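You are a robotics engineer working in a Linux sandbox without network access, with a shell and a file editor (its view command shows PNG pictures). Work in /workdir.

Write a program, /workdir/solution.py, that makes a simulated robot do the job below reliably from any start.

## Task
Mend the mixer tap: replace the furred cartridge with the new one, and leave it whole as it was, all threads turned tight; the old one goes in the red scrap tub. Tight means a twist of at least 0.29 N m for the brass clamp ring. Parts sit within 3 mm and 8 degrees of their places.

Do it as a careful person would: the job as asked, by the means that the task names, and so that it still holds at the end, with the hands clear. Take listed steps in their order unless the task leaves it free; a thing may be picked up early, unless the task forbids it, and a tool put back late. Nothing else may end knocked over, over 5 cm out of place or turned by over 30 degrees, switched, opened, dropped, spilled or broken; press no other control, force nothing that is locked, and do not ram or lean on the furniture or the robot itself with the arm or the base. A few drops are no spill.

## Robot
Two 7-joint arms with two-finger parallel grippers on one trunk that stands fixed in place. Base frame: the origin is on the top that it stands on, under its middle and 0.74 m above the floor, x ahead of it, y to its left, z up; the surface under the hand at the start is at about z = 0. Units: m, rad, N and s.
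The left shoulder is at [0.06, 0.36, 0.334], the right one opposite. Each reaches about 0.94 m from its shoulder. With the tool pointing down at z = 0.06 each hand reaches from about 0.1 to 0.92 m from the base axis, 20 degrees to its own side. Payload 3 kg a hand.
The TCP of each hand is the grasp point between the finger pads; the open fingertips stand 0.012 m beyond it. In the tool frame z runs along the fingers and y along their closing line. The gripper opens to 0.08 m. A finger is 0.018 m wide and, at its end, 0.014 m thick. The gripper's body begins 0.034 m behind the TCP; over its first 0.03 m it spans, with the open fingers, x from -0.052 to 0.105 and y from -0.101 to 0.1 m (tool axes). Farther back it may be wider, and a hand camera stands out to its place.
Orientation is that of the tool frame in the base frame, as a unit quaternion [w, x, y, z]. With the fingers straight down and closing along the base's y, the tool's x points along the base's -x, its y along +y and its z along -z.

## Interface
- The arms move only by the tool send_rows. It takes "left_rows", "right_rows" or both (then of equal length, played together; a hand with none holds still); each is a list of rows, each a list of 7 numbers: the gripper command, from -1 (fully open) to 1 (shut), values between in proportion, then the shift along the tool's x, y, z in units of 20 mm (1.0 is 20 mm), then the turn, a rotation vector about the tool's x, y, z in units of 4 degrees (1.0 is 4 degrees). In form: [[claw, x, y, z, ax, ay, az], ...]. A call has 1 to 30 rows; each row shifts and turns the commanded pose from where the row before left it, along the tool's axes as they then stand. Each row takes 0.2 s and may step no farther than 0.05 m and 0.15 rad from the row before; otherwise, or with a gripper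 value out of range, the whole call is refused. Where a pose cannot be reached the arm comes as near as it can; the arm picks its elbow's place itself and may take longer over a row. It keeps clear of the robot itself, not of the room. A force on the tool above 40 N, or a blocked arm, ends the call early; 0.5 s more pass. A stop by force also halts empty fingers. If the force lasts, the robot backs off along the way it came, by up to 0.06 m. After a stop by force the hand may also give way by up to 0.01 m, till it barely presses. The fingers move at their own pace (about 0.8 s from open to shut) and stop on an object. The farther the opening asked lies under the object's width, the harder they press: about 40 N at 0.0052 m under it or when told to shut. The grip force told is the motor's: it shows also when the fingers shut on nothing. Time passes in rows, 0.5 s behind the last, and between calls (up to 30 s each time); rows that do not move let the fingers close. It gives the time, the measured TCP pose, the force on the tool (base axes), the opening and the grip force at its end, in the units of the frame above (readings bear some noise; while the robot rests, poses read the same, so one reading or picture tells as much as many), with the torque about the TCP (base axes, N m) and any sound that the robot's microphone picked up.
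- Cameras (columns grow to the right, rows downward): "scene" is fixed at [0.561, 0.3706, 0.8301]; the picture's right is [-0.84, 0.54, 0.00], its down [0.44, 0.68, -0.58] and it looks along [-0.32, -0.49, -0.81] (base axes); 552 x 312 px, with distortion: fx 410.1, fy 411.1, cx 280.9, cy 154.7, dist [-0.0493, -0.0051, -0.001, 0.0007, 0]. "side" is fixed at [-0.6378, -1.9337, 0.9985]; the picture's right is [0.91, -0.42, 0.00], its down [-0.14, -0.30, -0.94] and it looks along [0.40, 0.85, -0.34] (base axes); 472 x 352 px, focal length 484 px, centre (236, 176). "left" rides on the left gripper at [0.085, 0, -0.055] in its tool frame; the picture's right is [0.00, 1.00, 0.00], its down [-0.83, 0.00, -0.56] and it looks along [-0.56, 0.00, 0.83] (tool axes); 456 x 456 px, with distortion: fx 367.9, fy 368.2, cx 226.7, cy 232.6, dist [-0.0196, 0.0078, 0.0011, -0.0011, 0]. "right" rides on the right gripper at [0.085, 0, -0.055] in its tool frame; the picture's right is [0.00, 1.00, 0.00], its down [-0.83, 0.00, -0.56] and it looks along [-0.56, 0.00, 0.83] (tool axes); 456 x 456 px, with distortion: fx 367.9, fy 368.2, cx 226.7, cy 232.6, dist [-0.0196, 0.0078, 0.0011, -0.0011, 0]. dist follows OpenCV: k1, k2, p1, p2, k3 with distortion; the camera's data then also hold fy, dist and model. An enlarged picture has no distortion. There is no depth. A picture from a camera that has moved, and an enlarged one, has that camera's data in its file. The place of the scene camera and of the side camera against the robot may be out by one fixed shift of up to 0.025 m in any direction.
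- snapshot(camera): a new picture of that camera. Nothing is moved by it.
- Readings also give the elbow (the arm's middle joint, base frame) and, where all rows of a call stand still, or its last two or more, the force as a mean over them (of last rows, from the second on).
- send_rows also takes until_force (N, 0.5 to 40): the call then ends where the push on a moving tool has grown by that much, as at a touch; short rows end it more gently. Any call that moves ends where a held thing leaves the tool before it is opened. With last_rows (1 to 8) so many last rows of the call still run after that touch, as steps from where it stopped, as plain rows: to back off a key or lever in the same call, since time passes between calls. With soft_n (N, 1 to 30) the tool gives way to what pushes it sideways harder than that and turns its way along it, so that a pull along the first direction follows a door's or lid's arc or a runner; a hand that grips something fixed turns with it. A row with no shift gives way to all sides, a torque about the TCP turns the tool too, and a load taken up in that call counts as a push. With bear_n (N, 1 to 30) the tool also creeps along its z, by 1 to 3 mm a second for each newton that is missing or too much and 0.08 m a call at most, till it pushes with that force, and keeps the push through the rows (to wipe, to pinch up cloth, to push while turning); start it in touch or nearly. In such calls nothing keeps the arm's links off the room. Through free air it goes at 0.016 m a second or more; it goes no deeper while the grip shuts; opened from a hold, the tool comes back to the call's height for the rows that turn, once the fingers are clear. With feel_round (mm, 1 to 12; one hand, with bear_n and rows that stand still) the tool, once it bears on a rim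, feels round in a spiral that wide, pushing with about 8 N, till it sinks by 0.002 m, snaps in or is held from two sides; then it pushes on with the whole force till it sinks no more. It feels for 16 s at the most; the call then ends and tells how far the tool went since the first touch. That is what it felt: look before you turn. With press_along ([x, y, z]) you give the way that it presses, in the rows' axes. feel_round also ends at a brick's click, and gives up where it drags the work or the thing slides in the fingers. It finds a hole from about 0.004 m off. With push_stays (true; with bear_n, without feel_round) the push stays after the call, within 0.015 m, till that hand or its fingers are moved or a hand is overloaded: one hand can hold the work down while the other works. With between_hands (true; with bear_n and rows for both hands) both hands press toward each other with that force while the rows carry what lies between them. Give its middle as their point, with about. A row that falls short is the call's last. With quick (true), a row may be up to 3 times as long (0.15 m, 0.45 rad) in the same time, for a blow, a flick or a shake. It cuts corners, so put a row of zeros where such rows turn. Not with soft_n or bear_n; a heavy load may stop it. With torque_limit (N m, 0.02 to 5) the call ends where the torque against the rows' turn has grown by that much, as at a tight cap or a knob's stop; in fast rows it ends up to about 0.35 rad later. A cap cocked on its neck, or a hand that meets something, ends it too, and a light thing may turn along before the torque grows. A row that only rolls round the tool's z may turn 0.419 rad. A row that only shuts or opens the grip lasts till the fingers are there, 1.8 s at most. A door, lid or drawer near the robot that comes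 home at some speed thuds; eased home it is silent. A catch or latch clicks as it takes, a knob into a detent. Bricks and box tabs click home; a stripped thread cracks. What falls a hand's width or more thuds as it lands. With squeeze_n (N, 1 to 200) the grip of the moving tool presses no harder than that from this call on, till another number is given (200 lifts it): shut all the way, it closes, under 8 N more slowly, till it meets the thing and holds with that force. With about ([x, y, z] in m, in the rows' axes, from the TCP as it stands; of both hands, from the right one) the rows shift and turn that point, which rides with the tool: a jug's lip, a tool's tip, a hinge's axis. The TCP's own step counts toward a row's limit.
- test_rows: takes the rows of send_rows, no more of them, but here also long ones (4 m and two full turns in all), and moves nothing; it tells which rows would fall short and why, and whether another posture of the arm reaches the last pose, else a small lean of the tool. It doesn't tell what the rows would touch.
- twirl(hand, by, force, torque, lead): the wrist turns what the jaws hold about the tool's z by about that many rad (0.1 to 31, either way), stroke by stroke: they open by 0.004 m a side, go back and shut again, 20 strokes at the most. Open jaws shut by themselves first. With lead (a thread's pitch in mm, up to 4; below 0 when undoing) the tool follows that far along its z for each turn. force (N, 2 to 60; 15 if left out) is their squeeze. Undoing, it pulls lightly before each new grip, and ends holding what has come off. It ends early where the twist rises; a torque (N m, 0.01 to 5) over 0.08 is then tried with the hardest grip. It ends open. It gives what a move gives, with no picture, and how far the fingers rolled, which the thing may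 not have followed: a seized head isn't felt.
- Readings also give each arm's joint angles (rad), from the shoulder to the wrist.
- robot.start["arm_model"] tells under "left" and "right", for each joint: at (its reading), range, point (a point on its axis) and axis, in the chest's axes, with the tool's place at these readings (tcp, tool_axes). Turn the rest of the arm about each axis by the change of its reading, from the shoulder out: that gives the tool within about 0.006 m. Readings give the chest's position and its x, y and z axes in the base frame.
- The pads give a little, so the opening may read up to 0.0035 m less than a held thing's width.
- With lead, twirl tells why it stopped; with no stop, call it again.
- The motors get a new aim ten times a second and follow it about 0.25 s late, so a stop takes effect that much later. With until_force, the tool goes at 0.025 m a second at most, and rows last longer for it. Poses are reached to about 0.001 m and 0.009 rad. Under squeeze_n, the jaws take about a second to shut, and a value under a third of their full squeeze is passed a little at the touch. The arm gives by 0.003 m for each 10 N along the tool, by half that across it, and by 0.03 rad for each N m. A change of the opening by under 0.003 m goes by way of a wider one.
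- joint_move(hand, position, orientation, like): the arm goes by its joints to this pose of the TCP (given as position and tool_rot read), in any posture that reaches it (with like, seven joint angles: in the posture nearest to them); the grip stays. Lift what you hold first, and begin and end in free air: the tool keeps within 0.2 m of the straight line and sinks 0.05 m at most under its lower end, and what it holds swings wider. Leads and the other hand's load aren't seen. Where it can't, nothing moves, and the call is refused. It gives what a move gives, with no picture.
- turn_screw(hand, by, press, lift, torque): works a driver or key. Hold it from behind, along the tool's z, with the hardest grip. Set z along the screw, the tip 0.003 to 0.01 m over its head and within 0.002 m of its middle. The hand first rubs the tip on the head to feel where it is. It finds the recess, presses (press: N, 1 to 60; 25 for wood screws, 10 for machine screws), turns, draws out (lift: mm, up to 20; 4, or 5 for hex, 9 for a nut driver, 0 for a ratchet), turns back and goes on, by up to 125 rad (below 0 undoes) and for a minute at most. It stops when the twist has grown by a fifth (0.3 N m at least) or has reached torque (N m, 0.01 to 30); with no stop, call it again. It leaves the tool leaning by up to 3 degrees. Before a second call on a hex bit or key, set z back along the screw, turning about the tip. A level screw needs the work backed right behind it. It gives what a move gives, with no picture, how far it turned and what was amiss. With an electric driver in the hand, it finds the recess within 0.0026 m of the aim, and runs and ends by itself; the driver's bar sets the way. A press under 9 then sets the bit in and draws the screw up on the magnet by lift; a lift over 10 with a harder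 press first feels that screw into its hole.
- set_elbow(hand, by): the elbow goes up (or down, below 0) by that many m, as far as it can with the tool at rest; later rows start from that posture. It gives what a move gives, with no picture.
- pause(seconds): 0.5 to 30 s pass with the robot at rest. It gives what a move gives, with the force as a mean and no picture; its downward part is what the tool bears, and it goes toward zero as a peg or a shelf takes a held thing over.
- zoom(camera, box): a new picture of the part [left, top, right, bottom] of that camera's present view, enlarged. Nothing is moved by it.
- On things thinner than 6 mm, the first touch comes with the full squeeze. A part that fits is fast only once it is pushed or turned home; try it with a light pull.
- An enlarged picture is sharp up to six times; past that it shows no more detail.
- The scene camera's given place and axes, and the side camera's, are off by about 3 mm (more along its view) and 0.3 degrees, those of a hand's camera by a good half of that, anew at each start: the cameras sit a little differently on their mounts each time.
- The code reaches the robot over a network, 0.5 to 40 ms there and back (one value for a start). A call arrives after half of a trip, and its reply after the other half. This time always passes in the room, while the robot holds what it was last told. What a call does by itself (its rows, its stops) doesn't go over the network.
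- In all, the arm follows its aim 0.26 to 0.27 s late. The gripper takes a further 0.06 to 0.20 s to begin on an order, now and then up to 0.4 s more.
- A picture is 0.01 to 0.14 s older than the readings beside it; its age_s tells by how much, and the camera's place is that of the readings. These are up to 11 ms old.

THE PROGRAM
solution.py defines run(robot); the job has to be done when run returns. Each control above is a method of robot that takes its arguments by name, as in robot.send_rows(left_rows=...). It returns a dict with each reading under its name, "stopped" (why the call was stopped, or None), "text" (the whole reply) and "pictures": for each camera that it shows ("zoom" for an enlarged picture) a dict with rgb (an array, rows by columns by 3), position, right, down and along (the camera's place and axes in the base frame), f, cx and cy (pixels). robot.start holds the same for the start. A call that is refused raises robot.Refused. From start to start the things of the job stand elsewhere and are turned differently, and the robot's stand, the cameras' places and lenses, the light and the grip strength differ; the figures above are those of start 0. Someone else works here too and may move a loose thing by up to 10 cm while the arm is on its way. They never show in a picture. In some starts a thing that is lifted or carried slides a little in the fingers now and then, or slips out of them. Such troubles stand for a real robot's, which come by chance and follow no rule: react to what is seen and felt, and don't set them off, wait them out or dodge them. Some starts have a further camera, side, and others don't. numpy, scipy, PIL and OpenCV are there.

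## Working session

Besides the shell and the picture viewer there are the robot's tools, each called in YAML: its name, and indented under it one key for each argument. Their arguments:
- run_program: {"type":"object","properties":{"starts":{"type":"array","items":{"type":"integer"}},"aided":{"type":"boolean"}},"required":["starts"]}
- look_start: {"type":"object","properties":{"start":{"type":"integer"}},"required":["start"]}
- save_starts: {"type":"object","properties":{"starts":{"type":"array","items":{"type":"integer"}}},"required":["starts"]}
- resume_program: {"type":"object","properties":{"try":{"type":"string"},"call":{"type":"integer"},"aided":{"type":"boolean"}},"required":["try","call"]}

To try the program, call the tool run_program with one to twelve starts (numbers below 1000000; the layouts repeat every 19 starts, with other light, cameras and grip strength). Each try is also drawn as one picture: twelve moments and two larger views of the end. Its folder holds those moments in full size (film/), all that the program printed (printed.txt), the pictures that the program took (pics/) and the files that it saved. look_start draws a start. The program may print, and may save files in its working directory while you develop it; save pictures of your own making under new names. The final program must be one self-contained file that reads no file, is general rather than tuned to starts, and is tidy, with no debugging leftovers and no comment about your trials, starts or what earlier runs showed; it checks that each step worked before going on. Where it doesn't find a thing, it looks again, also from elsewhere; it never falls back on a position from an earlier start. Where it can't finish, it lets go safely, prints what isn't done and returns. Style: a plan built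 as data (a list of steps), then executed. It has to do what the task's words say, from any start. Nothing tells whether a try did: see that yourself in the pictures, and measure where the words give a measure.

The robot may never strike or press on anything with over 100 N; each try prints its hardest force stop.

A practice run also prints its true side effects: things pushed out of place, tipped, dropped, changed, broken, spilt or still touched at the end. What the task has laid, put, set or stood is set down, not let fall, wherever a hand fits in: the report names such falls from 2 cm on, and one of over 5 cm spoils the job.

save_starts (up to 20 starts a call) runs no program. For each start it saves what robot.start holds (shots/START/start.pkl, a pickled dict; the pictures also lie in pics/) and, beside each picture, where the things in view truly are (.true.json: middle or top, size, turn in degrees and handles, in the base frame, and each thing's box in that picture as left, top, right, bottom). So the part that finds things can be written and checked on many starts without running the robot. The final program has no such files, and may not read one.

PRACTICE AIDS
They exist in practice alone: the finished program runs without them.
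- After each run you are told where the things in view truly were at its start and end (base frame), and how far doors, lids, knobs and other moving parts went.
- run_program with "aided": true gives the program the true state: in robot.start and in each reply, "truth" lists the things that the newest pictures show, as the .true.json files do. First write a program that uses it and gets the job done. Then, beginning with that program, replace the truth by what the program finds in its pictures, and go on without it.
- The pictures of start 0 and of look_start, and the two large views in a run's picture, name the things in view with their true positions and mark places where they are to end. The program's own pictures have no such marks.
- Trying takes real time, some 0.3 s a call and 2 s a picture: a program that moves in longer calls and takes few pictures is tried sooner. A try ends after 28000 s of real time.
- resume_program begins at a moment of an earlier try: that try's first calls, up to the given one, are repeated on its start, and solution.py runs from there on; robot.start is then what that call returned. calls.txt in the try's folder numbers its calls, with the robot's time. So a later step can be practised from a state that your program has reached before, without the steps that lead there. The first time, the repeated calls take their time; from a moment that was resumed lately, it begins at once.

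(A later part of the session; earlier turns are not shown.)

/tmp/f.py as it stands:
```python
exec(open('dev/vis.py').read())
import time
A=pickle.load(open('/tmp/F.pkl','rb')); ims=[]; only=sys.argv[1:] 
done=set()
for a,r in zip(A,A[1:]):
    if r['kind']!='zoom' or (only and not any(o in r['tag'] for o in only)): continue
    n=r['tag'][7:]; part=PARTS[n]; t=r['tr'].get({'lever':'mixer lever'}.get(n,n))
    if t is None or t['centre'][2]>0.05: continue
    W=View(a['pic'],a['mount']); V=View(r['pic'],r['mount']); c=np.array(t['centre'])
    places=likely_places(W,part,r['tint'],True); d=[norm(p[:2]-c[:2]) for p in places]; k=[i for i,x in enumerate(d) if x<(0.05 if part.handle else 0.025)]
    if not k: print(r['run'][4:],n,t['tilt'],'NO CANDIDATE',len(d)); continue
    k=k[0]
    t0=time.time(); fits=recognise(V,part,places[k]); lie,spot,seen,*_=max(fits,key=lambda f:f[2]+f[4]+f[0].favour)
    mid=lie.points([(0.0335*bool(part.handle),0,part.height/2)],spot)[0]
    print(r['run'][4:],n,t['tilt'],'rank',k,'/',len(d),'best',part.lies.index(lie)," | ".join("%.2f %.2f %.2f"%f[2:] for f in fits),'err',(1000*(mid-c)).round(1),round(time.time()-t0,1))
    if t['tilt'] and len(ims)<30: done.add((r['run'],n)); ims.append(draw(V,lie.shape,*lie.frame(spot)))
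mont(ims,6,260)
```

```bash
cd /workdir && ls && wc -l src/* && cat mk.sh && ls runs 2>/dev/null | tail -20; ls dev
```

```text
__pycache__
dev
mk.sh
pics
runs
shots
solution.py
src
src_022
src_029
src_031
start0
   25 src/00_head.py
  214 src/10_arm.py
   92 src/20_view.py
  136 src/30_tap.py
  406 src/40_parts.py
  138 src/50_room.py
  260 src/60_hand.py
  637 src/70_job.py
   46 src/90_plan.py
 1954 total
#!/bin/bash
cd /workdir; cat src/*.py > solution.py; for f in "$@"; do cat dev/$f.py >> solution.py; done; python3 -m py_compile solution.py && wc -l solution.py
029_start4
030_start23
030_start30
030_start31
030_start33
030_start35
030_start36
030_start37
030_start39
030_start4
030_start40
030_start41
030_start42
031_start31
031_start37
032_start43
032_start47
033_start31
033_start37
033_start4
aid.py
c1.py
devhead.py
e1.py
e10.py
e11.py
e2.py
e3.py
e4.py
e5.py
e6.py
e7.py
e8.py
e9.py
ed.py
geo.py
inj.py
kin.py
ld.py
lib0.py
mont.py
off.py
show.sh
sm.py
t_ik.py
trace.py
vis.py
x1.py
x2.py
x3.py
x4.py
x5.py
xhead.py
```

```bash
cd /workdir && cat src/00_head.py src/10_arm.py
```

```text
"""Replaces the cartridge of a mixer tap with one arm, guided by that hand's camera and by touch.

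A pose is the array [x, y, z, yaw, pitch, roll] (m and degrees; all angles zero: fingers straight down,
the camera on the side of the base's -x). Yaw is never wrapped, so that the wrist turns the right way round.
"""
import re
from contextlib import suppress
from dataclasses import dataclass
from functools import cache, cached_property, partial
from itertools import chain, islice, permutations, product

import cv2
import numpy as np
from scipy import ndimage
from scipy.optimize import least_squares
from scipy.spatial.transform import Rotation


class Trouble(Exception):
    """A step did not work out, but may be tried again."""


class NoWay(Trouble):
    """None of the poses asked for is both clear and in reach."""


# ---------------------------------------------------------------- geometry

DOWN = np.diag([-1.0, 1.0, -1.0])
UP = np.array([0.0, 0.0, 1.0])
CAMERA_AT = np.array([0.085, 0.0, -0.056])


def pose_at(xy, z, yaw, pitch=0.0, roll=0.0):
    return np.array([xy[0], xy[1], z, yaw, pitch, roll], float)


def changed(pose, **new):
    pose = np.array(pose, float)
    for name, value in new.items():
        pose[("x", "y", "z", "yaw", "pitch", "roll").index(name)] = value
    return pose


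def axes(pose):
    return Rotation.from_euler("ZYX", pose[3:], degrees=True).as_matrix() @ DOWN


def heading(degrees):
    return np.array([np.cos(np.radians(degrees)), np.sin(np.radians(degrees))])


def bearing(vector):
    return float(np.degrees(np.arctan2(vector[1], vector[0])))


def wrap(degrees, near=0.0, period=360.0):
    return near + (degrees - near + period / 2) % period - period / 2


def turn_z(degrees):
    return Rotation.from_euler("z", degrees, degrees=True).as_matrix()


def norm(vector):
    return float(np.linalg.norm(vector))


def subdivide(path, step, turn):
    """The poses along a path, no more than step (m) and turn (degrees) apart."""
    poses = [path[0]]
    for a, b in zip(path, path[1:]):
        count = int(np.ceil(max(norm(b[:3] - a[:3]) / step, norm(b[3:] - a[3:]) / turn) - 1e-9))
        poses += [a + (b - a) * (i + 1) / count for i in range(count)]
    return poses


# ---------------------------------------------------------------- the arm

class Arm:
    """One arm: its readings, its moves and its kinematics."""

    def __init__(self, robot, side):
        self.robot, self.side = robot, side
        self.outward = 1.0 if side == "left" else -1.0
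        self.reply = robot.start
        self.claw = -1.0
        self.snapped = False
        model, chest = robot.start["arm_model"][side], np.array(robot.start["chest position"])
        self.zero = np.array(model["at"])
        self.low, self.high = np.array(model["range"]).T
        self.points = np.array(model["point"]) + chest
        self.lines = np.array(model["axis"]) / np.linalg.norm(model["axis"], axis=1, keepdims=True)
        self.tip = np.array(model["tcp"]) + chest
        self.tip_axes = Rotation.from_matrix(np.array(model["tool_axes"]).T).as_matrix()
        self.shoulder = self.points[0]
        self.aim = np.zeros(6)
        self.aim = self.pose

    def read(self, name):
        return self.reply[f"{self.side}_{name}"]

    @property
    def pose(self):
        w, x, y, z = self.read("tool_rot")
        angles = (Rotation.from_quat([x, y, z, w]) * Rotation.from_matrix(DOWN)).as_euler("ZYX", degrees=True)
        angles[0] = wrap(angles[0], self.aim[3])
        return np.r_[self.read("position"), angles]

    @property
    def gap(self):
        return self.read("finger_gap")

    @property
    def force(self):
        return np.array(self.reply.get(f"{self.side}_mean force", self.read("ft_force")))

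    @property
    def stopped(self):
        return self.reply["stopped"] or ""

    def note(self, reply):
        """Keeps a reply, and whether the last that was heard of a catch was its taking or its letting go."""
        self.reply = reply
        for sound in re.findall("snap|pop", str(reply.get("heard"))):
            self.snapped = sound == "snap"

    def rows(self, poses):
        rows = []
        for a, b in zip(poses, poses[1:]):
            shift = axes(a).T @ (b[:3] - a[:3]) / 0.02
            turn = Rotation.from_matrix(axes(a).T @ axes(b)).as_rotvec(degrees=True) / 4
            rows.append([float(v) for v in (self.claw, *shift, *turn)])
        return rows

    def send(self, rows, **options):
        self.note(self.robot.send_rows(**{f"{self.side}_rows": rows}, **options))

    def move(self, *path, step=0.035, turn=7.5, **options):
        """Goes along the path. Tells whether it came to its end."""
        poses = subdivide([self.aim, *path], step, turn)
        for first in range(0, len(poses) - 1, 30):
            stretch = poses[first:first + 31]
            self.send(self.rows(stretch), **options)
            self.aim = stretch[-1]
            miss = self.pose - self.aim
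            if self.stopped or "out of reach" in self.reply["text"] or norm(miss[:3]) > 0.012 or norm(miss[3:]) > 5:
                self.aim = self.pose
                return False
            if "soft_n" in options or "bear_n" in options:
                self.aim = self.pose
        return True

    def settle(self, goal, within=0.0008):
        """Goes to a pose nearby, and corrects it by its reading."""
        self.move(goal, step=0.01)
        for _ in range(4):
            miss = goal - self.pose
            if norm(miss[:2]) < within and abs(miss[2]) < 0.001 and norm(miss[3:]) < 0.8:
                break
            self.aim = goal - 0.8 * miss
            self.move(goal)
        self.aim = goal.copy()

    def hold_still(self, rows=2, **options):
        self.send([[self.claw, 0, 0, 0, 0, 0, 0]] * rows, **options)

    def fingers(self, gap, squeeze=200):
        self.claw = float(np.clip(1 - gap / 0.04, -1, 1))
        self.send([[self.claw, 0, 0, 0, 0, 0, 0]], squeeze_n=squeeze)

    def rehearse(self, path):
        """Tries a path without moving. Gives the last pose that is in reach and the robot's objection, if any."""
        fineness = 1.0
        while len(poses := subdivide([self.aim, *path], 0.08 * fineness, 5 * fineness)) > 31:
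            fineness *= 1.25
        if len(poses) < 2:
            return self.aim, ""
        text = self.robot.test_rows(**{f"{self.side}_rows": self.rows(poses)})["text"]
        short = re.search(r"fall short: row (\d+)", text)
        return (poses[int(short.group(1)) - 1], text) if short else (poses[-1], "")

    def forward(self, joints):
        """The TCP, the tool's axes, and a point and a direction of each joint's axis."""
        turn, shift, points, lines = np.eye(3), np.zeros(3), [], []
        steps = Rotation.from_rotvec(self.lines * (joints - self.zero)[:, None]).as_matrix()
        for point, line, step in zip(self.points, self.lines, steps):
            points.append(turn @ point + shift)
            lines.append(turn @ line)
            shift = shift + turn @ (point - step @ point)
            turn = turn @ step
        return turn @ self.tip + shift, turn @ self.tip_axes, np.array(points), np.array(lines)

    def posture(self, pose, swing):
        """Joint angles for a pose, with the elbow swung outward by about that many degrees; None if there are none."""
        reach = bearing(pose[:2] - self.shoulder[:2])
        guess = np.radians([-self.outward * reach - 80, swing, 95, 130, 0, 60, self.outward * (pose[3] - reach)])
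        wanted = axes(pose)

        def miss(joints):
            tip, tool, points, _ = self.forward(joints)
            line = (points[4] - points[0]) / norm(points[4] - points[0])
            beside = np.cross(UP, line) * self.outward
            elbow = points[3] - points[0]
            swung = np.arctan2(elbow @ beside, elbow @ np.cross(line, beside) * self.outward)
            return np.r_[tip - pose[:3], 0.3 * Rotation.from_matrix(wanted @ tool.T).as_rotvec(),
                         0.003 * (swung - np.radians(swing))]

        low, high = self.low + 0.03, self.high - 0.03
        fit = least_squares(miss, np.clip(guess, low + 0.01, high - 0.01), bounds=(low, high), max_nfev=60)
        return fit.x if norm(fit.fun[:6]) < 0.002 else None

    def jump(self, pose, joints):
        """Goes by the joints to a pose, in the posture nearest to the given one. Tells whether it did."""
        x, y, z, w = Rotation.from_matrix(axes(pose)).as_quat()
        try:
            self.note(self.robot.joint_move(hand=self.side, position=[float(v) for v in pose[:3]],
                                            orientation=[float(v) for v in (w, x, y, z)],
                                            like=[float(v) for v in joints]))
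        except self.robot.Refused:
            return False
        self.aim = pose.copy()
        if self.stopped:
            self.aim = self.pose
        return not self.stopped

    def park(self, azimuth=63.0):
        """Turns the whole arm away to its own side, with the upper arm upright."""
        joints = np.radians([-azimuth, -3, 0, 123, 0, 60, 0])
        tip = self.forward(joints)[0]
        return self.jump(pose_at(tip, max(tip[2], 0.34), azimuth * self.outward), joints)

    def natural_yaw(self, xy):
        return bearing(np.asarray(xy)[:2] - self.shoulder[:2])

    def yaw_near(self, yaw, xy):
        """The same yaw, written as the turn that the wrist can make at that place."""
        return wrap(yaw, self.natural_yaw(xy) - 80 * self.outward)
```

```bash
cd /workdir && cat src/20_view.py src/30_tap.py
```

```text
# ---------------------------------------------------------------- pictures

class View:
    """A picture with its camera's geometry. The mount is the camera's small shift (m) and turn (rad) on the hand."""

    def __init__(self, picture, mount=np.zeros(6)):
        self.picture = picture
        self.rgb = np.asarray(picture["rgb"], np.float32)
        self.focal = np.array([picture["f"], picture.get("fy") or picture["f"]])
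        self.middle = np.array([picture["cx"], picture["cy"]]) - 0.5
        self.lens = np.zeros(5) if picture.get("dist") is None else np.array(picture["dist"], float)
        self.size = np.array(self.rgb.shape[1::-1])
        self.remount(mount)

    def remount(self, mount):
        given = np.column_stack([self.picture[name] for name in ("right", "down", "along")])
        self.eye = np.array(self.picture["position"]) + given @ mount[:3]
        self.axes = given @ Rotation.from_rotvec(mount[3:]).as_matrix()

    def project(self, points):
        local = (np.asarray(points) - self.eye) @ self.axes
        x, y = np.moveaxis(np.clip(local[..., :2] / np.maximum(local[..., 2:], 1e-3), -2, 2), -1, 0)
        k1, k2, p1, p2, k3 = self.lens
        r2 = x * x + y * y
        swell = 1 + r2 * (k1 + r2 * (k2 + r2 * k3))
        bent = np.stack([x * swell + 2 * p1 * x * y + p2 * (r2 + 2 * x * x),
                         y * swell + 2 * p2 * x * y + p1 * (r2 + 2 * y * y)], axis=-1)
        return self.middle + self.focal * bent

    def on_level(self, pixels, z):
        """The points at height z that are seen at these pixels."""
        flat = (np.reshape(pixels, (-1, 1, 2)) - self.middle) / self.focal
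        flat = cv2.undistortPoints(flat, np.eye(3), self.lens).reshape(-1, 2)
        rays = np.c_[flat, np.ones(len(flat))] @ self.axes.T
        return self.eye + rays * ((z - self.eye[2]) / np.minimum(rays[:, 2], -1e-3))[:, None]

    def shows(self, points, border=2):
        pixels = self.project(points)
        return np.all((pixels >= border) & (pixels <= self.size - 1 - border), axis=-1)

    def colours(self, points, image=None):
        return sample(self.rgb if image is None else image, self.project(points))

    def box_round(self, point, radius):
        """The square of the picture that holds a ball, for an enlargement."""
        half = np.clip(self.focal[0] * radius / max((point - self.eye) @ self.axes[:, 2], 0.02), 38, min(self.size) / 2)
        centre = np.clip(self.project(point), half, self.size - half)
        return [int(round(v)) for v in (*(centre - half), *(centre + half))]


def sample(image, pixels, border=cv2.BORDER_REPLICATE):
    """The image's values at fractional pixels, for an array of pixels of any shape."""
    flat = np.asarray(pixels, np.float32).reshape(-1, 2)
    padded = np.resize(flat, (-(-len(flat) // 512), 512, 2))
    values = cv2.remap(image, padded, None, cv2.INTER_LINEAR, borderMode=border)
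    return values.reshape(-1, *image.shape[2:])[:len(flat)].reshape(*np.shape(pixels)[:-1], *image.shape[2:])


def patch(centre, half, step):
    """A level square of points round a centre."""
    offsets = np.arange(-round(half / step), round(half / step) + 1) * step
    return np.asarray(centre) + np.stack(np.broadcast_arrays(offsets[:, None], offsets[None, :], 0.0), axis=-1)


def log_rgb(rgb):
    return np.moveaxis(np.log(np.maximum(rgb, 0) + 8), -1, 0)


def brightness(rgb):
    return log_rgb(rgb).mean(axis=0)


def redness(rgb):
    red, green, blue = log_rgb(rgb)
    return red - np.maximum(green, blue)


def blueness(rgb):
    red, green, blue = log_rgb(rgb)
    return blue - (red + green) / 2


def yellowness(rgb):
    red, green, blue = log_rgb(rgb)
    return np.minimum(red, green) - blue


def tint(rgb):
    red, green, blue = log_rgb(rgb)
    return np.stack([red - green, blue - green], axis=-1)


# ---------------------------------------------------------------- finding the tap and the tub

SCREWS = np.array([[x, y, 0.017] for x in (-0.044, 0.044) for y in (-0.064, 0.064)])
DOTS = np.array([[-0.004, -0.005, 0.1653], [-0.004, 0.005, 0.1653]])
PLATE = np.array([0.12, 0.16, 0.012])
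TUB = np.array([0.13, 0.1, 0.04])
TUB_FLOOR = 0.004


def placed(points, spot):
    """Points of a thing in the base frame, for the thing's spot [x, y, z, yaw]."""
    return np.asarray(points) @ turn_z(spot[3]).T + spot[:3]


def blob(image, radius):
    """How much each place stands out from its surroundings, for a blob of that radius (pixels)."""
    image = image.astype(np.float32)
    return cv2.GaussianBlur(image, (0, 0), 0.55 * radius) - cv2.GaussianBlur(image, (0, 0), 1.6 * radius)


def peaks(score, least, spacing, count):
    found = np.argwhere((score == ndimage.maximum_filter(score, spacing)) & (score > least))
    return found[np.argsort(-score[tuple(found.T)])[:count]]


def find_plates(view):
    """The likely spots of the tap's dark plate with its bright screws, up to a half turn, as (score, spot)."""
    step = 0.0015
    grid = patch(view.on_level(view.middle, SCREWS[0, 2])[0], 0.5, step)
    light = brightness(view.colours(grid)).astype(np.float32)
    usual = np.median(light[view.shows(grid)])
    darkness = usual - cv2.medianBlur(np.uint8(light * 40), 15) / 40
    heads = grid[tuple(peaks(blob(light, 0.004 / step) * (darkness > 0.2) * view.shows(grid), 0.1, 7, 60).T)]
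    plate = np.array([[x, y, PLATE[2]] for x in np.linspace(-0.052, 0.052, 9) for y in np.linspace(-0.072, 0.072, 11)])
    rim = np.array([[x, y, 0.0] for x in (-0.04, 0, 0.04) for y in (-0.095, 0.095)])
    found = []
    for first, second in permutations(heads, 2):
        for a, b in ((0, 1), (0, 2), (1, 3), (0, 3), (1, 2)):
            if abs(norm(second - first) - norm(SCREWS[b] - SCREWS[a])) < 0.004:
                yaw = bearing(second - first) - bearing(SCREWS[b] - SCREWS[a])
                spot = np.r_[(first + second) / 2 - turn_z(yaw) @ (SCREWS[a] + SCREWS[b]) / 2, yaw]
                misses = np.linalg.norm(placed(SCREWS, spot)[:, None] - heads, axis=-1).min(axis=1)
                inside = view.colours(placed(plate, spot))
                shade = np.percentile(brightness(inside), 30)
                plain = (abs(brightness(inside) - shade) < 0.17) & (np.linalg.norm(tint(inside), axis=-1) < 0.22)
                edged = np.mean(brightness(view.colours(placed(rim, spot))) > shade + 0.25)
                score = np.sum(misses < 0.004) + 4 * plain.mean() * (shade < usual - 0.25) + 2 * edged
                found.append((score, spot))
    distinct = []
    for score, spot in sorted(found, key=lambda entry: -entry[0]):
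        if score > 5 and all(norm(spot[:2] - other[:2]) > 0.01 for _, other in distinct):
            distinct.append((score, spot))
    return distinct[:4]


def centroid(grid, weights):
    return np.tensordot(weights, grid, 2) / weights.sum()


def find_screw(view, near, reach):
    """The middle of the dark recess in a bright screw head, or None."""
    step = 0.0002
    grid = patch(near, reach + 0.005, step)
    light = brightness(view.colours(grid)).astype(np.float32)
    radius = np.linalg.norm(patch((0, 0, 0), 0.006, step), axis=-1)
    model = np.select([radius < 0.002, radius < 0.005], [0.0, 1.0], 0.3).astype(np.float32)
    match = cv2.matchTemplate(light, model, cv2.TM_CCOEFF_NORMED)
    middle = grid[tuple(np.array(np.unravel_index(match.argmax(), match.shape)) + len(model) // 2)]
    if match.max() < 0.55 or not view.shows(middle, 14):
        return None
    radius = np.linalg.norm(grid - middle, axis=-1)
    level = (light[radius < 0.001].mean() + np.percentile(light[(radius > 0.003) & (radius < 0.004)], 25)) / 2
    weights = np.clip((level - light) / 0.2 + 0.5, 0, 1) * (radius < 0.003)
    return centroid(grid, weights) if weights.sum() > 20 else None


def find_dots(view, near, reach):
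    """The red and the blue dot on a lever's hub, or None."""
    step = max(0.0002, reach / 200)
    grid = patch(near, reach + 0.008, step)
    rgb = view.colours(grid)
    marks = (redness(rgb), blueness(rgb))
    scores = [blob(mark, 0.0026 / step) * view.shows(grid, 6) for mark in marks]
    reds, blues = (map(tuple, peaks(score, 0.07, int(0.004 / step), 8)) for score in scores)
    pairs = [(scores[0][red] * scores[1][blue], red, blue) for red, blue in product(reds, blues)
             if abs(norm(grid[red] - grid[blue]) - norm(DOTS[1] - DOTS[0])) < 0.0016]
    if not pairs:
        return None
    dots = []
    for mark, index in zip(marks, max(pairs)[1:]):
        radius = np.linalg.norm(grid - grid[index], axis=-1)
        inner, outer = np.median(mark[radius < 0.0015]), np.median(mark[(radius > 0.0036) & (radius < 0.005)])
        if inner - outer < 0.12:
            return None
        dots.append(centroid(grid, np.clip((mark - outer) / (inner - outer) * 5 - 1.5, 0, 1) * (radius < 0.004)))
    return np.array(dots)


def tap_marks(view, tap):
    """The screws and dots that a view shows of a roughly known tap, as (point on the tap, pixel)."""
    found = [(screw, find_screw(view, placed(screw, tap), 0.008)) for screw in SCREWS]
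    dots = find_dots(view, placed(DOTS.mean(axis=0), tap), 0.016)
    found += [] if dots is None else list(zip(DOTS, dots))
    return [(point, view.project(seen)) for point, seen in found if seen is not None]


def adjust_tap(views, tap):
    """The tap's spot and the camera's mount that best explain the marks in views from several sides."""
    marks = [(view, point, pixel) for view in views for point, pixel in tap_marks(view, tap)]
    if len(marks) < 8:
        raise Trouble("too few of the tap's screws and dots are in sight")

    def misses(state):
        for view in views:
            view.remount(state[4:])
        seen = [(view.project(placed(point, state[:4])) - pixel) / (0.001 * view.focal) for view, point, pixel in marks]
        return np.r_[np.ravel(seen), 2 * state[2] / 0.001, 2 * state[4:] / (0.0015, 0.0015, 0.002, 0.003, 0.003, 0.003)]

    fit = least_squares(misses, np.r_[tap, np.zeros(6)], loss="soft_l1", f_scale=2.0, x_scale="jac")
    if np.median(abs(fit.fun)) > 1.5:
        raise Trouble("the views of the tap disagree")
    return fit.x[:4], fit.x[4:]


def find_tub(view):
    """The spot of the red tub (its yaw is that of the long side), or None."""
    red = ndimage.binary_opening(redness(cv2.GaussianBlur(view.rgb, (0, 0), 1.0)) > 0.25, iterations=2)
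    labels, count = ndimage.label(red)
    for label in range(1, count + 1):
        corners = view.on_level(np.argwhere(labels == label)[:, ::-1], 0.8 * TUB[2])
        middle, sides, angle = cv2.minAreaRect(np.float32(corners[:, :2] * 1000))
        if np.all(abs(np.sort(sides)[::-1] / 1000 - TUB[:2]) < 0.018):
            return np.array([middle[0] / 1000, middle[1] / 1000, 0.0, angle + 90 * (sides[1] > sides[0])])
    return None
```

```bash
cd /workdir && cat src/40_parts.py
```

```text
# ---------------------------------------------------------------- the parts

class Shape:
    """A turned body and the edges that show on it. All is given in mm, with the middle of the foot as the origin.

    The section is a closed list of (radius, height), the circles are (radius, height, x, y), the lines pairs of points,
    and the flanks, whose outline shows from the side, pairs of (radius, height).
    """

    def __init__(self, section, circles=(), lines=(), flanks=()):
        self.section = np.zeros((400, 160), np.uint8)
        cv2.fillPoly(self.section, [np.int32(np.round(4 * np.array(section) + (0, 20)))], 1)
        self.flanks = flanks
        self.fixed = [self.line(*ends) for ends in lines]
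        for radius, height, *middle in circles:
            around = np.array([[*heading(angle), 0.0] for angle in range(0, 360, 15 if middle else 5)])
            self.fixed.append((radius * around + [*(middle or (0, 0)), height], np.cross(UP, around)))
        self.points = np.concatenate([points for points, _ in self.fixed]) / 1000

    @staticmethod
    def line(start, end):
        along = np.subtract(end, start)
        points = np.linspace(start, end, int(np.clip(norm(along), 5, 24)) + 4)[2:-2]
        return points, np.tile(along / norm(along), (len(points), 1))

    def edges(self, eye):
        """The points (m) and the tangents of the edges that an eye sees."""
        found = list(self.fixed)
        for flank, side in product(self.flanks, (1, -1)):
            angle = bearing(eye) + side * np.degrees(np.arccos(min(flank[0][0] / 1000 / norm(eye[:2]), 1.0)))
            found.append(self.line(*([*(radius * heading(angle)), height] for radius, height in flank)))
        points, tangents = map(np.concatenate, zip(*found))
        seen = self.in_sight(points / 1000, eye)
        return points[seen] / 1000, tangents[seen]

    def in_sight(self, points, eye):
        """Which points the body does not hide from an eye."""
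        rays = (eye - points) / np.linalg.norm(eye - points, axis=1, keepdims=True)
        way = 4000 * (points[:, None] + rays[:, None] * np.arange(0.0025, 0.07, 0.001)[:, None])
        rows = np.clip(way[..., 2] + 20.5, 0, 399).astype(int)
        columns = np.clip(np.hypot(way[..., 0], way[..., 1]) + 0.5, 0, 159).astype(int)
        return ~self.section[rows, columns].any(axis=1)


@dataclass(eq=False)
class Hold:
    """A place where the fingers can take a part."""
    width: float                    # between the fingers
    height: float                   # of the TCP
    ahead: float = 0.0              # how far the TCP is from the part's spot
    play: float = 90.0              # how far the fingers may be turned from square
    spare: float = 0.024            # how much wider they are opened
    turn: float = 0.0               # the hand's yaw less the spot's, when the fingers are square

    def pose(self, spot, yaw, pitch=0.0):
        z = spot[2] + max(self.height, least_height(pitch))
        return pose_at(spot[:2] + self.ahead * heading(spot[3]), z, yaw, pitch)

    def square_yaw(self, spot, near):
        return wrap(spot[3] + self.turn, near, 180) if self.play < 90 else near


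@dataclass(eq=False)
class Lie:
    """A way in which a part lies on the table. The part's spot is the point of the table under its middle.

    A hand that has the yaw of a fallen part's spot turns it toward upright by pitching.
    """
    shape: Shape
    holds: list                     # the proper one first, then those for tight places
    angles: tuple = (0, 0, 0)       # how the part is turned: about its own axis, then about x, then about y
    middle: tuple = (0.0, 0.0)      # how far along its axis the middle is, and how high over the table
    tips: tuple = ()                # the hand's pitch before and after each of the turns that stand it up
    favour: float = 0.0             # what its fit to a picture counts more than those of the other lies

    @property
    def directed(self):
        return self.holds[0].play < 90

    @cached_property
    def turn(self):
        return Rotation.from_euler("zxy", self.angles, degrees=True).as_matrix()

    @property
    def sideways(self):
        return abs(self.turn[2, 2]) < 0.5

    def frame(self, spot):
        """The part's axes and the middle of its foot."""
        turn = turn_z(spot[3]) @ self.turn
        return turn, spot[:3] + self.middle[1] * UP - self.middle[0] * turn[:, 2]

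    def points(self, points, spot):
        turn, foot = self.frame(spot)
        return np.asarray(points) @ turn.T + foot

    def hinders(self, hold, spot, yaw, pitch):
        """Whether other places of the part than the hold are in the way of a leaning hand."""
        pose = hold.pose(spot, hold.square_yaw(spot, yaw), pitch)
        x, y, z = ((self.points(self.shape.points, spot) - pose[:3]) @ axes(pose)).T
        return np.any((z < -0.031) & (x > -0.055) | (z < 0.012) & (abs(x) < 0.009) & (abs(y) > hold.width / 2 + 0.002))


CARTRIDGE_BODY = [(0, 0), (17, 0), (17, 38), (11.5, 40), (11.5, 57), (4, 57), (4, 71), (0, 71)]
LEVER_HUB = [(0, 0), (20.3, 0), (20.3, 22), (0, 25)]
DOME_SHELL = [(25, 1), (27, 1), (27, 22), (23, 32), (14, 35), (14, 33), (22, 30), (25, 20)]
STOP_RING_BODY = [(13, 2), (17.5, 2), (17.5, 9.5), (13, 9.5)]
CLAMP_RING_BODY = [(21, 0.5), (23.5, 0.5), (23.5, 16.5), (13, 16.5), (13, 14), (21, 14)]
HUB_TOP = 0.0263
LUG = np.array([0.0195, 0.0, 0.036])
CHROME, RED, BRASS, BLUE, FUR = (0.125, -0.13), (1.1, -0.19), (0.35, -0.88), (-0.21, 0.37), (0.27, -0.42)
QUARTER_TURN, TOPPLE, STEEP_TOPPLE = (-25, 57), (0, 50), (0, 60)


def round_holds(width, height):
    return [Hold(width, height), Hold(width, height, spare=0.01)]


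def cartridge_lies():
    upright = Shape(CARTRIDGE_BODY, [(17, 1.9), (17.4, 12.5), (17.2, 38), (12, 40.3), (11.6, 57.7)])
    lying = Shape(CARTRIDGE_BODY, [(17, 0.5), (17.2, 38), (11.8, 57.5)],
                  [((-3, 0, 73), (3, 0, 73)), ((0, -3, 73), (0, 3, 73))],
                  [((17.4, 0), (17.4, 38)), ((12, 40), (12, 57)), ((5.4, 58), (5.4, 72))])
    holds = [Hold(0.034, 0.018, 0.011, 30), Hold(0.034, 0.018, 0.011, 0, 0.01), Hold(0.024, 0.018, -0.018, 0, 0.01),
             Hold(0.01, 0.018, -0.038, 20, 0.014)]
    return [Lie(upright, [Hold(0.024, 0.052), Hold(0.01, 0.073)]),
            Lie(lying, holds, (0, 0, -90), (0.033, 0.017), [QUARTER_TURN])]


def lever_lies():
    upright = Shape(LEVER_HUB, [(20.7, 1.7), (20.8, 23.2), (2.8, 26.3, -4, 5), (2.8, 26.3, -4, -5)],
                    [((22, y, 25.5), (84, y, 32)) for y in (-9.3, 9.3)])
    socket = [(5, 5, 0), (-5, 5, 0), (-5, -5, 0), (5, -5, 0), (5, 5, 0)]
    inverted = Shape(LEVER_HUB, [(21, 0)], [((22, y, 15), (87, y, 28)) for y in (-9.3, 9.3)] + list(zip(socket, socket[1:])))
    lies = [Lie(upright, [Hold(0.042, 0.0145, play=35), Hold(0.019, 0.024, 0.05, 0, 0.012)]),
            Lie(inverted, [Hold(0.042, 0.0285, 0.0, 0, 0.034), Hold(0.042, 0.0285, spare=0.014)],
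                (90, -4.2, 180), (0.0, 0.026), [QUARTER_TURN, TOPPLE])]
    for side in (1, -1):
        edges = [((22, -9 * side, low), (87, -9 * side, high)) for low, high in ((15, 28), (25.5, 32))]
        lying = Shape(LEVER_HUB, [(21, 0), (20.5, 24)], edges, [((21, 0), (21, 23))])
        lies.append(Lie(lying, [Hold(0.042, 0.024, 0.01, 0, 0.034), Hold(0.025, 0.028, 0.0, 20, 0.02, 90)],
                        (97.6 * side, 0, -90), (0.012, 0.021), [TOPPLE]))
    return lies


def dome_lies():
    upright = Shape(DOME_SHELL, [(27.6, 2.6), (27.8, 22.3), (23.6, 32.8), (13.4, 35.8)])
    inverted = Shape(DOME_SHELL, [(28.4, 3), (25.5, 3), (20.7, 33), (13.5, 34)])
    on_edge = Shape(DOME_SHELL, [(28.1, 1), (25.5, 1), (23.8, 33)], flanks=[((28.1, 1), (28.1, 22)), ((28.1, 22), (23.8, 33))])
    return [Lie(upright, round_holds(0.054, 0.019)),
            Lie(inverted, round_holds(0.054, 0.024), (0, 0, 180), (0.0, 0.034), [QUARTER_TURN, STEEP_TOPPLE]),
            Lie(on_edge, [Hold(0.054, 0.029, 0.005, 10)], (0, 0, -104), (0.017, 0.027), [STEEP_TOPPLE])]


def stop_ring_lies():
    upright = Shape(STOP_RING_BODY, [(17.9, 2.1), (17.9, 10.4), (12.4, 10.1), (12.5, 2.8)])
    on_edge = Shape(STOP_RING_BODY, [(17.9, 1.2), (17.9, 10.2)], flanks=[((17.9, 1), (17.9, 10.4))])
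    return [Lie(upright, round_holds(0.035, 0.0135)),
            Lie(on_edge, [Hold(0.035, 0.021, 0.0, 10), Hold(0.009, 0.028, 0.0, 30, 0.024, 90)],
                (0, 0, -90), (0.0057, 0.0178), [TOPPLE])]


def clamp_ring_lies():
    upright = Shape(CLAMP_RING_BODY, [(24, 0.5), (24.5, 17), (12.7, 17.4), (12.9, 13.9)])
    inverted = Shape(CLAMP_RING_BODY, [(24, 0.3), (20.6, 0.3), (20.6, 13.5), (12.8, 13.7)])
    on_edge = Shape(CLAMP_RING_BODY, [(24, 0.3), (24, 16.7), (20.6, 0.3), (12.8, 16.7)], flanks=[((24.2, 0), (24.2, 17))])
    return [Lie(upright, round_holds(0.047, 0.0165)),
            Lie(inverted, round_holds(0.047, 0.017), (0, 0, 180), (0.0, 0.0165), [QUARTER_TURN, TOPPLE], favour=0.12),
            Lie(on_edge, [Hold(0.047, 0.026, 0.0, 10), Hold(0.016, 0.04, 0.0, 30, 0.024, 90)],
                (0, 0, -90), (0.008, 0.024), [TOPPLE])]


@dataclass(eq=False)
class Part:
    """A part of the tap. Its spot is [x, y, z, yaw]; the yaw points along the handle or at the lug."""
    name: str
    lies: list          # the ways in which it can lie, upright first
    colour: tuple       # its tint against the table's
    face: tuple         # the inner radius, outer radius and height of what is seen from above
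    radius: float
    height: float
    seat: float         # the height of its foot in the tap
    snaps: bool = False
    threaded: bool = False
    keyed: bool = False
    handle: float = 0.0
    bore: float = 0.0   # the width of the hole in its top
    place: str = "tap"
    spot: np.ndarray = None
    misses: int = 0     # how often it has been looked for in vain

    def __post_init__(self):
        self.lie = self.upright = self.lies[0]
        self.hold = self.upright.holds[0]
        self.width, self.grip = self.hold.width, self.hold.height

    @property
    def fallen(self):
        return self.lie is not self.upright

    def outline(self, spot):
        """Points that span the part's underside."""
        rims = [[*(self.radius * heading(angle)), z] for angle in range(0, 360, 30) for z in {0.0, self.fallen * self.height}]
        handle = [[x, y, 0.01] for x in np.arange(0.03, self.handle + 0.005, 0.015) for y in (-0.01, 0.01)]
        points = self.lie.points([[0.0, 0.0, 0.0], *rims, *handle], spot)
        return np.c_[points[:, :2], np.maximum(points[:, 2], spot[2])]

    def crest(self):
        """A few points on top of the part's round body."""
        own = self.lie.shape.points
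        points = self.lie.points(own[np.hypot(own[:, 0], own[:, 1]) < self.radius + 0.002], self.spot)
        top = points[points[:, 2] > points[:, 2].max() - 0.0015]
        return (0.8 * top + 0.2 * top.mean(axis=0))[::1 + len(top) // 12]

    def block(self):
        ends = self.lie.points([(0, 0, 0), (max(self.handle - 0.015, 0), 0, self.height)], self.spot)
        return Block(*ends[:, :2], self.radius, ends[:, 2].max() + self.radius * norm(self.lie.turn[:2, 2]))


def make_parts():
    cartridge = ((0.0, 0.016, 0.035), 0.02, 0.073, 0.081)
    return {
        "lever": Part("lever", lever_lies(), CHROME, (0.0, 0.018, 0.024), 0.021, 0.034, 0.139,
                      snaps=True, keyed=True, handle=0.09),
        "dome": Part("chrome dome", dome_lies(), CHROME, (0.0, 0.024, 0.03), 0.027, 0.034, 0.103, snaps=True, bore=0.028),
        "stop ring": Part("red stop ring", stop_ring_lies(), RED, (0.013, 0.017, 0.009), 0.018, 0.009, 0.121),
        "clamp ring": Part("brass clamp ring", clamp_ring_lies(), BRASS, (0.014, 0.023, 0.016), 0.024, 0.016, 0.105,
                           threaded=True),
        "old cartridge": Part("furred cartridge", cartridge_lies(), FUR, *cartridge),
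        "new cartridge": Part("new cartridge", cartridge_lies(), BLUE, *cartridge, keyed=True, place="table"),
    }


# ---------------------------------------------------------------- seeing the parts

def has_colour(rgb, colour, table_tint):
    """How well colours agree with a part's, from 0 to 1."""
    seen, colour = tint(rgb) - table_tint, np.array(colour) / norm(colour) ** 2
    along, across = seen @ colour, abs(seen @ (colour[1], -colour[0]))
    return (np.clip(2.5 * along - 0.75 - 2 * across, 0, 1) * (along < 3)).astype(np.float32)


def is_table(rgb, table_tint):
    return np.linalg.norm(tint(rgb) - table_tint, axis=-1) < 0.06


def likely_places(view, part, table_tint, anyhow=False):
    """The places on the table where a view shows a ring or disc of the part's size and colour, the likeliest first.

    If the part may lie anyhow, a small patch of its colour will do.
    """
    step, (inner, outer, height) = 0.0015, part.face
    grid = patch(view.on_level(view.middle, height)[0], 1.1 * view.eye[2], step)
    rgb = view.colours(grid, cv2.GaussianBlur(view.rgb, (0, 0), 0.7))
    own, table = has_colour(rgb, part.colour, table_tint), np.float32(is_table(rgb, table_tint))
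    radius = np.linalg.norm(patch((0, 0, 0), part.radius + 0.018, step), axis=-1)
    face, hole, core, outside = (zone / max(zone.sum(), 1) for zone in (
        (radius >= inner) & (radius <= outer), radius < inner - 0.004, radius < 0.011, radius > part.radius + 0.008))
    score = np.max([cv2.filter2D(own, -1, zone - outside) for zone in [face - 0.5 * hole] + anyhow * [0.8 * core]], axis=0)
    score *= view.shows(grid, 8) * (0.6 + 0.4 * cv2.filter2D(table, -1, outside))
    return [grid[tuple(index)] * (1, 1, 0) for index in peaks(score, 0.33, 21, 8)]


def fit_edges(view, shape, frame, spans):
    """Moves a shape within the given spans until its edges lie on those of the picture.

    frame(state) gives the shape's axes and origin. Gives the state and the share of the edges that are seen.
    """
    image = np.log(cv2.GaussianBlur(view.rgb, (0, 0), 0.8) + 20)
    spans, state = np.array(spans, float), np.zeros(len(spans))
    side = min(int(round(6000 ** (1 / len(spans)))) // 2, 10)
    grid = np.array(list(product(np.linspace(-1, 1, 2 * side + 1), repeat=len(spans))))
    offsets = np.arange(-160, 161) * 0.5

    def pixels(at, points):
        turn, origin = frame(at)
        return view.project(points @ turn.T + origin)

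    for share in (1.0, 0.4, 0.15, 0.06):
        turn, origin = frame(state)
        points, tangents = shape.edges((view.eye - origin) @ turn)
        shown = view.shows(points @ turn.T + origin, 4)
        if shown.sum() < 15:
            return state, 0.0
        points = points[shown]
        here = pixels(state, points)
        normals = (pixels(state, points + 1e-4 * tangents[shown]) - here)[:, ::-1] * (1, -1)
        normals /= np.linalg.norm(normals, axis=1, keepdims=True) + 1e-12
        slopes = np.array([np.sum((pixels(state + step, points) - here) * normals, axis=1) for step in np.diag(0.01 * spans)])
        across = sample(image, here[:, None] + offsets[:, None] * normals[:, None])
        strength = np.linalg.norm(ndimage.gaussian_filter1d(across, 1.5, axis=1, order=1), axis=-1)
        edges = strength / (strength + 0.03) * (strength / (ndimage.maximum_filter1d(strength, 9, axis=1) + 1e-9)) ** 2
        shifts = 200 * share * slopes
        blur = max(1.0, 0.4 * np.sqrt(np.mean(np.sum(shifts ** 2, axis=0))) / side)
        smooth = ndimage.gaussian_filter1d(edges, blur, axis=1)
        index = np.clip(np.round(grid @ shifts).astype(int) + 160, 0, 320)
        trials = state + grid * share * spans
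        scores = smooth[np.arange(len(points)), index].mean(axis=1) * (1 - 0.03 * np.mean((trials / spans) ** 2, axis=1))
        state = trials[scores.argmax()]
    found = ndimage.maximum_filter1d(edges, 7, axis=1)[np.arange(len(points)), index[scores.argmax()]]
    return state, float(np.mean(found > 0.2))


def fit_spot(view, lie, spot, shift, turn=0.0):
    """The spot near the given one where a part that lies in a given way fits a picture best."""
    def moved(state):
        return spot + (state[0], state[1], 0.0, state[2] if turn else 0.0)

    return moved(fit_edges(view, lie.shape, lambda state: lie.frame(moved(state)), [shift, shift] + [turn] * bool(turn))[0])


def lug_yaw(view, shape, spot):
    """Where a standing cartridge's lug points: square to a side of the stem, where something pale stands out."""
    image = np.log(cv2.GaussianBlur(view.rgb, (0, 0), 0.7) + 20)
    strip = np.array([[[x, y, 0.0725] for y in np.linspace(-0.0032, 0.0032, 17)] for x in np.arange(0.0028, 0.0058, 0.0001)])

    def straightness(yaw):
        profile = view.colours(placed(strip, changed(spot, yaw=yaw)), image).mean(axis=1)
        return np.linalg.norm(profile[2:] - profile[:-2], axis=-1).max()

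    def standing_out(yaw):
        if not shape.in_sight(turn_z(yaw)[None] @ LUG, view.eye - spot[:3])[0]:
            return 0.05
        lug, *sides = (view.colours(placed(patch(LUG, 0.0008, 0.0004), changed(spot, yaw=yaw + turn))).mean(axis=(0, 1))
                       for turn in (0, 24, -24))
        return min(min(blueness(side) - blueness(lug), log_rgb(lug).min() - log_rgb(side).min()) for side in sides)

    sides = np.array([straightness(yaw) for yaw in range(360)]).reshape(4, 90).sum(axis=0)
    return float(max(ndimage.gaussian_filter1d(sides, 2, mode="wrap").argmax() + np.arange(0, 360, 90), key=standing_out))


def lever_by_dots(view, place):
    """The spot of a lever that stands near a place, as the dots on its hub tell it; None if they are not seen."""
    dots = find_dots(view, place + HUB_TOP * UP, 0.012)
    if dots is None:
        return None
    yaw = bearing(dots[1] - dots[0]) - 90
    return np.r_[dots.mean(axis=0)[:2] - DOTS[0, 0] * heading(yaw), place[2], yaw]


def measure(view, part, lie, guess):
    """The spot of a part that lies in a given way near a guessed spot; None for a lever whose dots are not seen."""
    if lie is not part.upright:
        return fit_spot(view, lie, guess, 0.004, 5 * lie.directed)
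    if part.handle:
        spot = lever_by_dots(view, guess[:3])
        return None if spot is None else fit_spot(view, lie, spot, 0.002, 8)
    spot = fit_spot(view, lie, guess, 0.005)
    return changed(spot, yaw=lug_yaw(view, lie.shape, spot)) if part.keyed else spot


def grain_of(view, blur):
    """The direction of a picture's edges, as vectors at twice their angle; blur is given in pixels."""
    image = np.log(cv2.GaussianBlur(view.rgb, (0, 0), 1.0) + 20)
    grain = np.sum((np.gradient(image, axis=1) + 1j * np.gradient(image, axis=0)) ** 2, axis=-1)
    grain /= abs(grain) + 0.0008
    return cv2.GaussianBlur(np.dstack([grain.real, grain.imag]), (0, 0), blur)


def agreement(view, grain, lie, spot, shifts=np.zeros((1, 2)), every=1):
    """How well the edges of a lie run with the grain of a picture, when moved by each of the shifts (pixels)."""
    turn, origin = lie.frame(spot)
    points, tangents = (found[::every] for found in lie.shape.edges((view.eye - origin) @ turn))
    here, onward = (view.project((points + step * tangents) @ turn.T + origin) for step in (0.0, 1e-4))
    across = np.exp(2j * np.angle((onward - here) @ (1j, -1)))
    found = sample(grain, here + shifts[..., None, :], cv2.BORDER_CONSTANT)
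    return np.tensordot(found, np.c_[across.real, across.imag]) / len(points)


def recognise(view, part, place):
    """The way in which a part lies near a place, in an enlarged view: a score from 0 to 1, the lie and the spot."""
    scale = view.focal[0] / norm(view.eye - place)
    coarse, fine = grain_of(view, 0.0012 * scale), grain_of(view, 0.0004 * scale)
    places = patch(place, 0.016 + part.handle / 2, 0.0025)
    shifts = view.project(places + 0.02 * UP) - view.project(place + 0.02 * UP)
    fits = []
    for lie in part.lies:
        yaws = part.spot[3] + np.arange(-180, 180, 4) if lie.directed else [part.spot[3]]
        scores = np.array([agreement(view, coarse, lie, np.r_[place, yaw], shifts, 3) for yaw in yaws])
        for yaw, *index in peaks(scores, 0.85 * scores.max(), 3, 4):
            if (spot := measure(view, part, lie, np.r_[places[tuple(index)], yaws[yaw]])) is not None:
                unturned = 0.015 * (heading(spot[3]) @ heading(part.spot[3]) - 1)
                fits.append((agreement(view, fine, lie, spot)[0] + lie.favour + unturned, lie, spot))
    return max(fits, key=lambda fit: fit[0], default=(0.0, None, None))


def measure_in_hand(view, part, pose, foot, twist):
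    """How far a held part has slid along the tool's x and z, and the share of its edges that are seen."""
    def frame(state):
        dx, dz, turn = np.r_[state, 0.0][:3]
        return axes(pose) @ DOWN @ turn_z(twist + turn), pose[:3] + axes(pose) @ (foot + (dx, 0.0, dz))

    state, seen = fit_edges(view, part.upright.shape, frame, [0.005, 0.011] + [6] * bool(part.handle))
    return np.array([state[0], 0.0, state[1]]), seen


def measure_on_tap(view, part, seat):
    """How high over its seat a part is found on the tap's axis, and the share of its edges that are seen."""
    def frame(rise, state):
        return turn_z(seat[3]), seat[:3] + (state[0], state[1], rise + state[2])

    fits = [(rise, *fit_edges(view, part.upright.shape, partial(frame, rise), (0.0006, 0.0006, 0.007))) for rise in (0, 0.01, 0.02, 0.03)]
    rise, state, seen = max(fits, key=lambda fit: fit[2] - 2 * fit[0])
    return rise + state[2], seen
```

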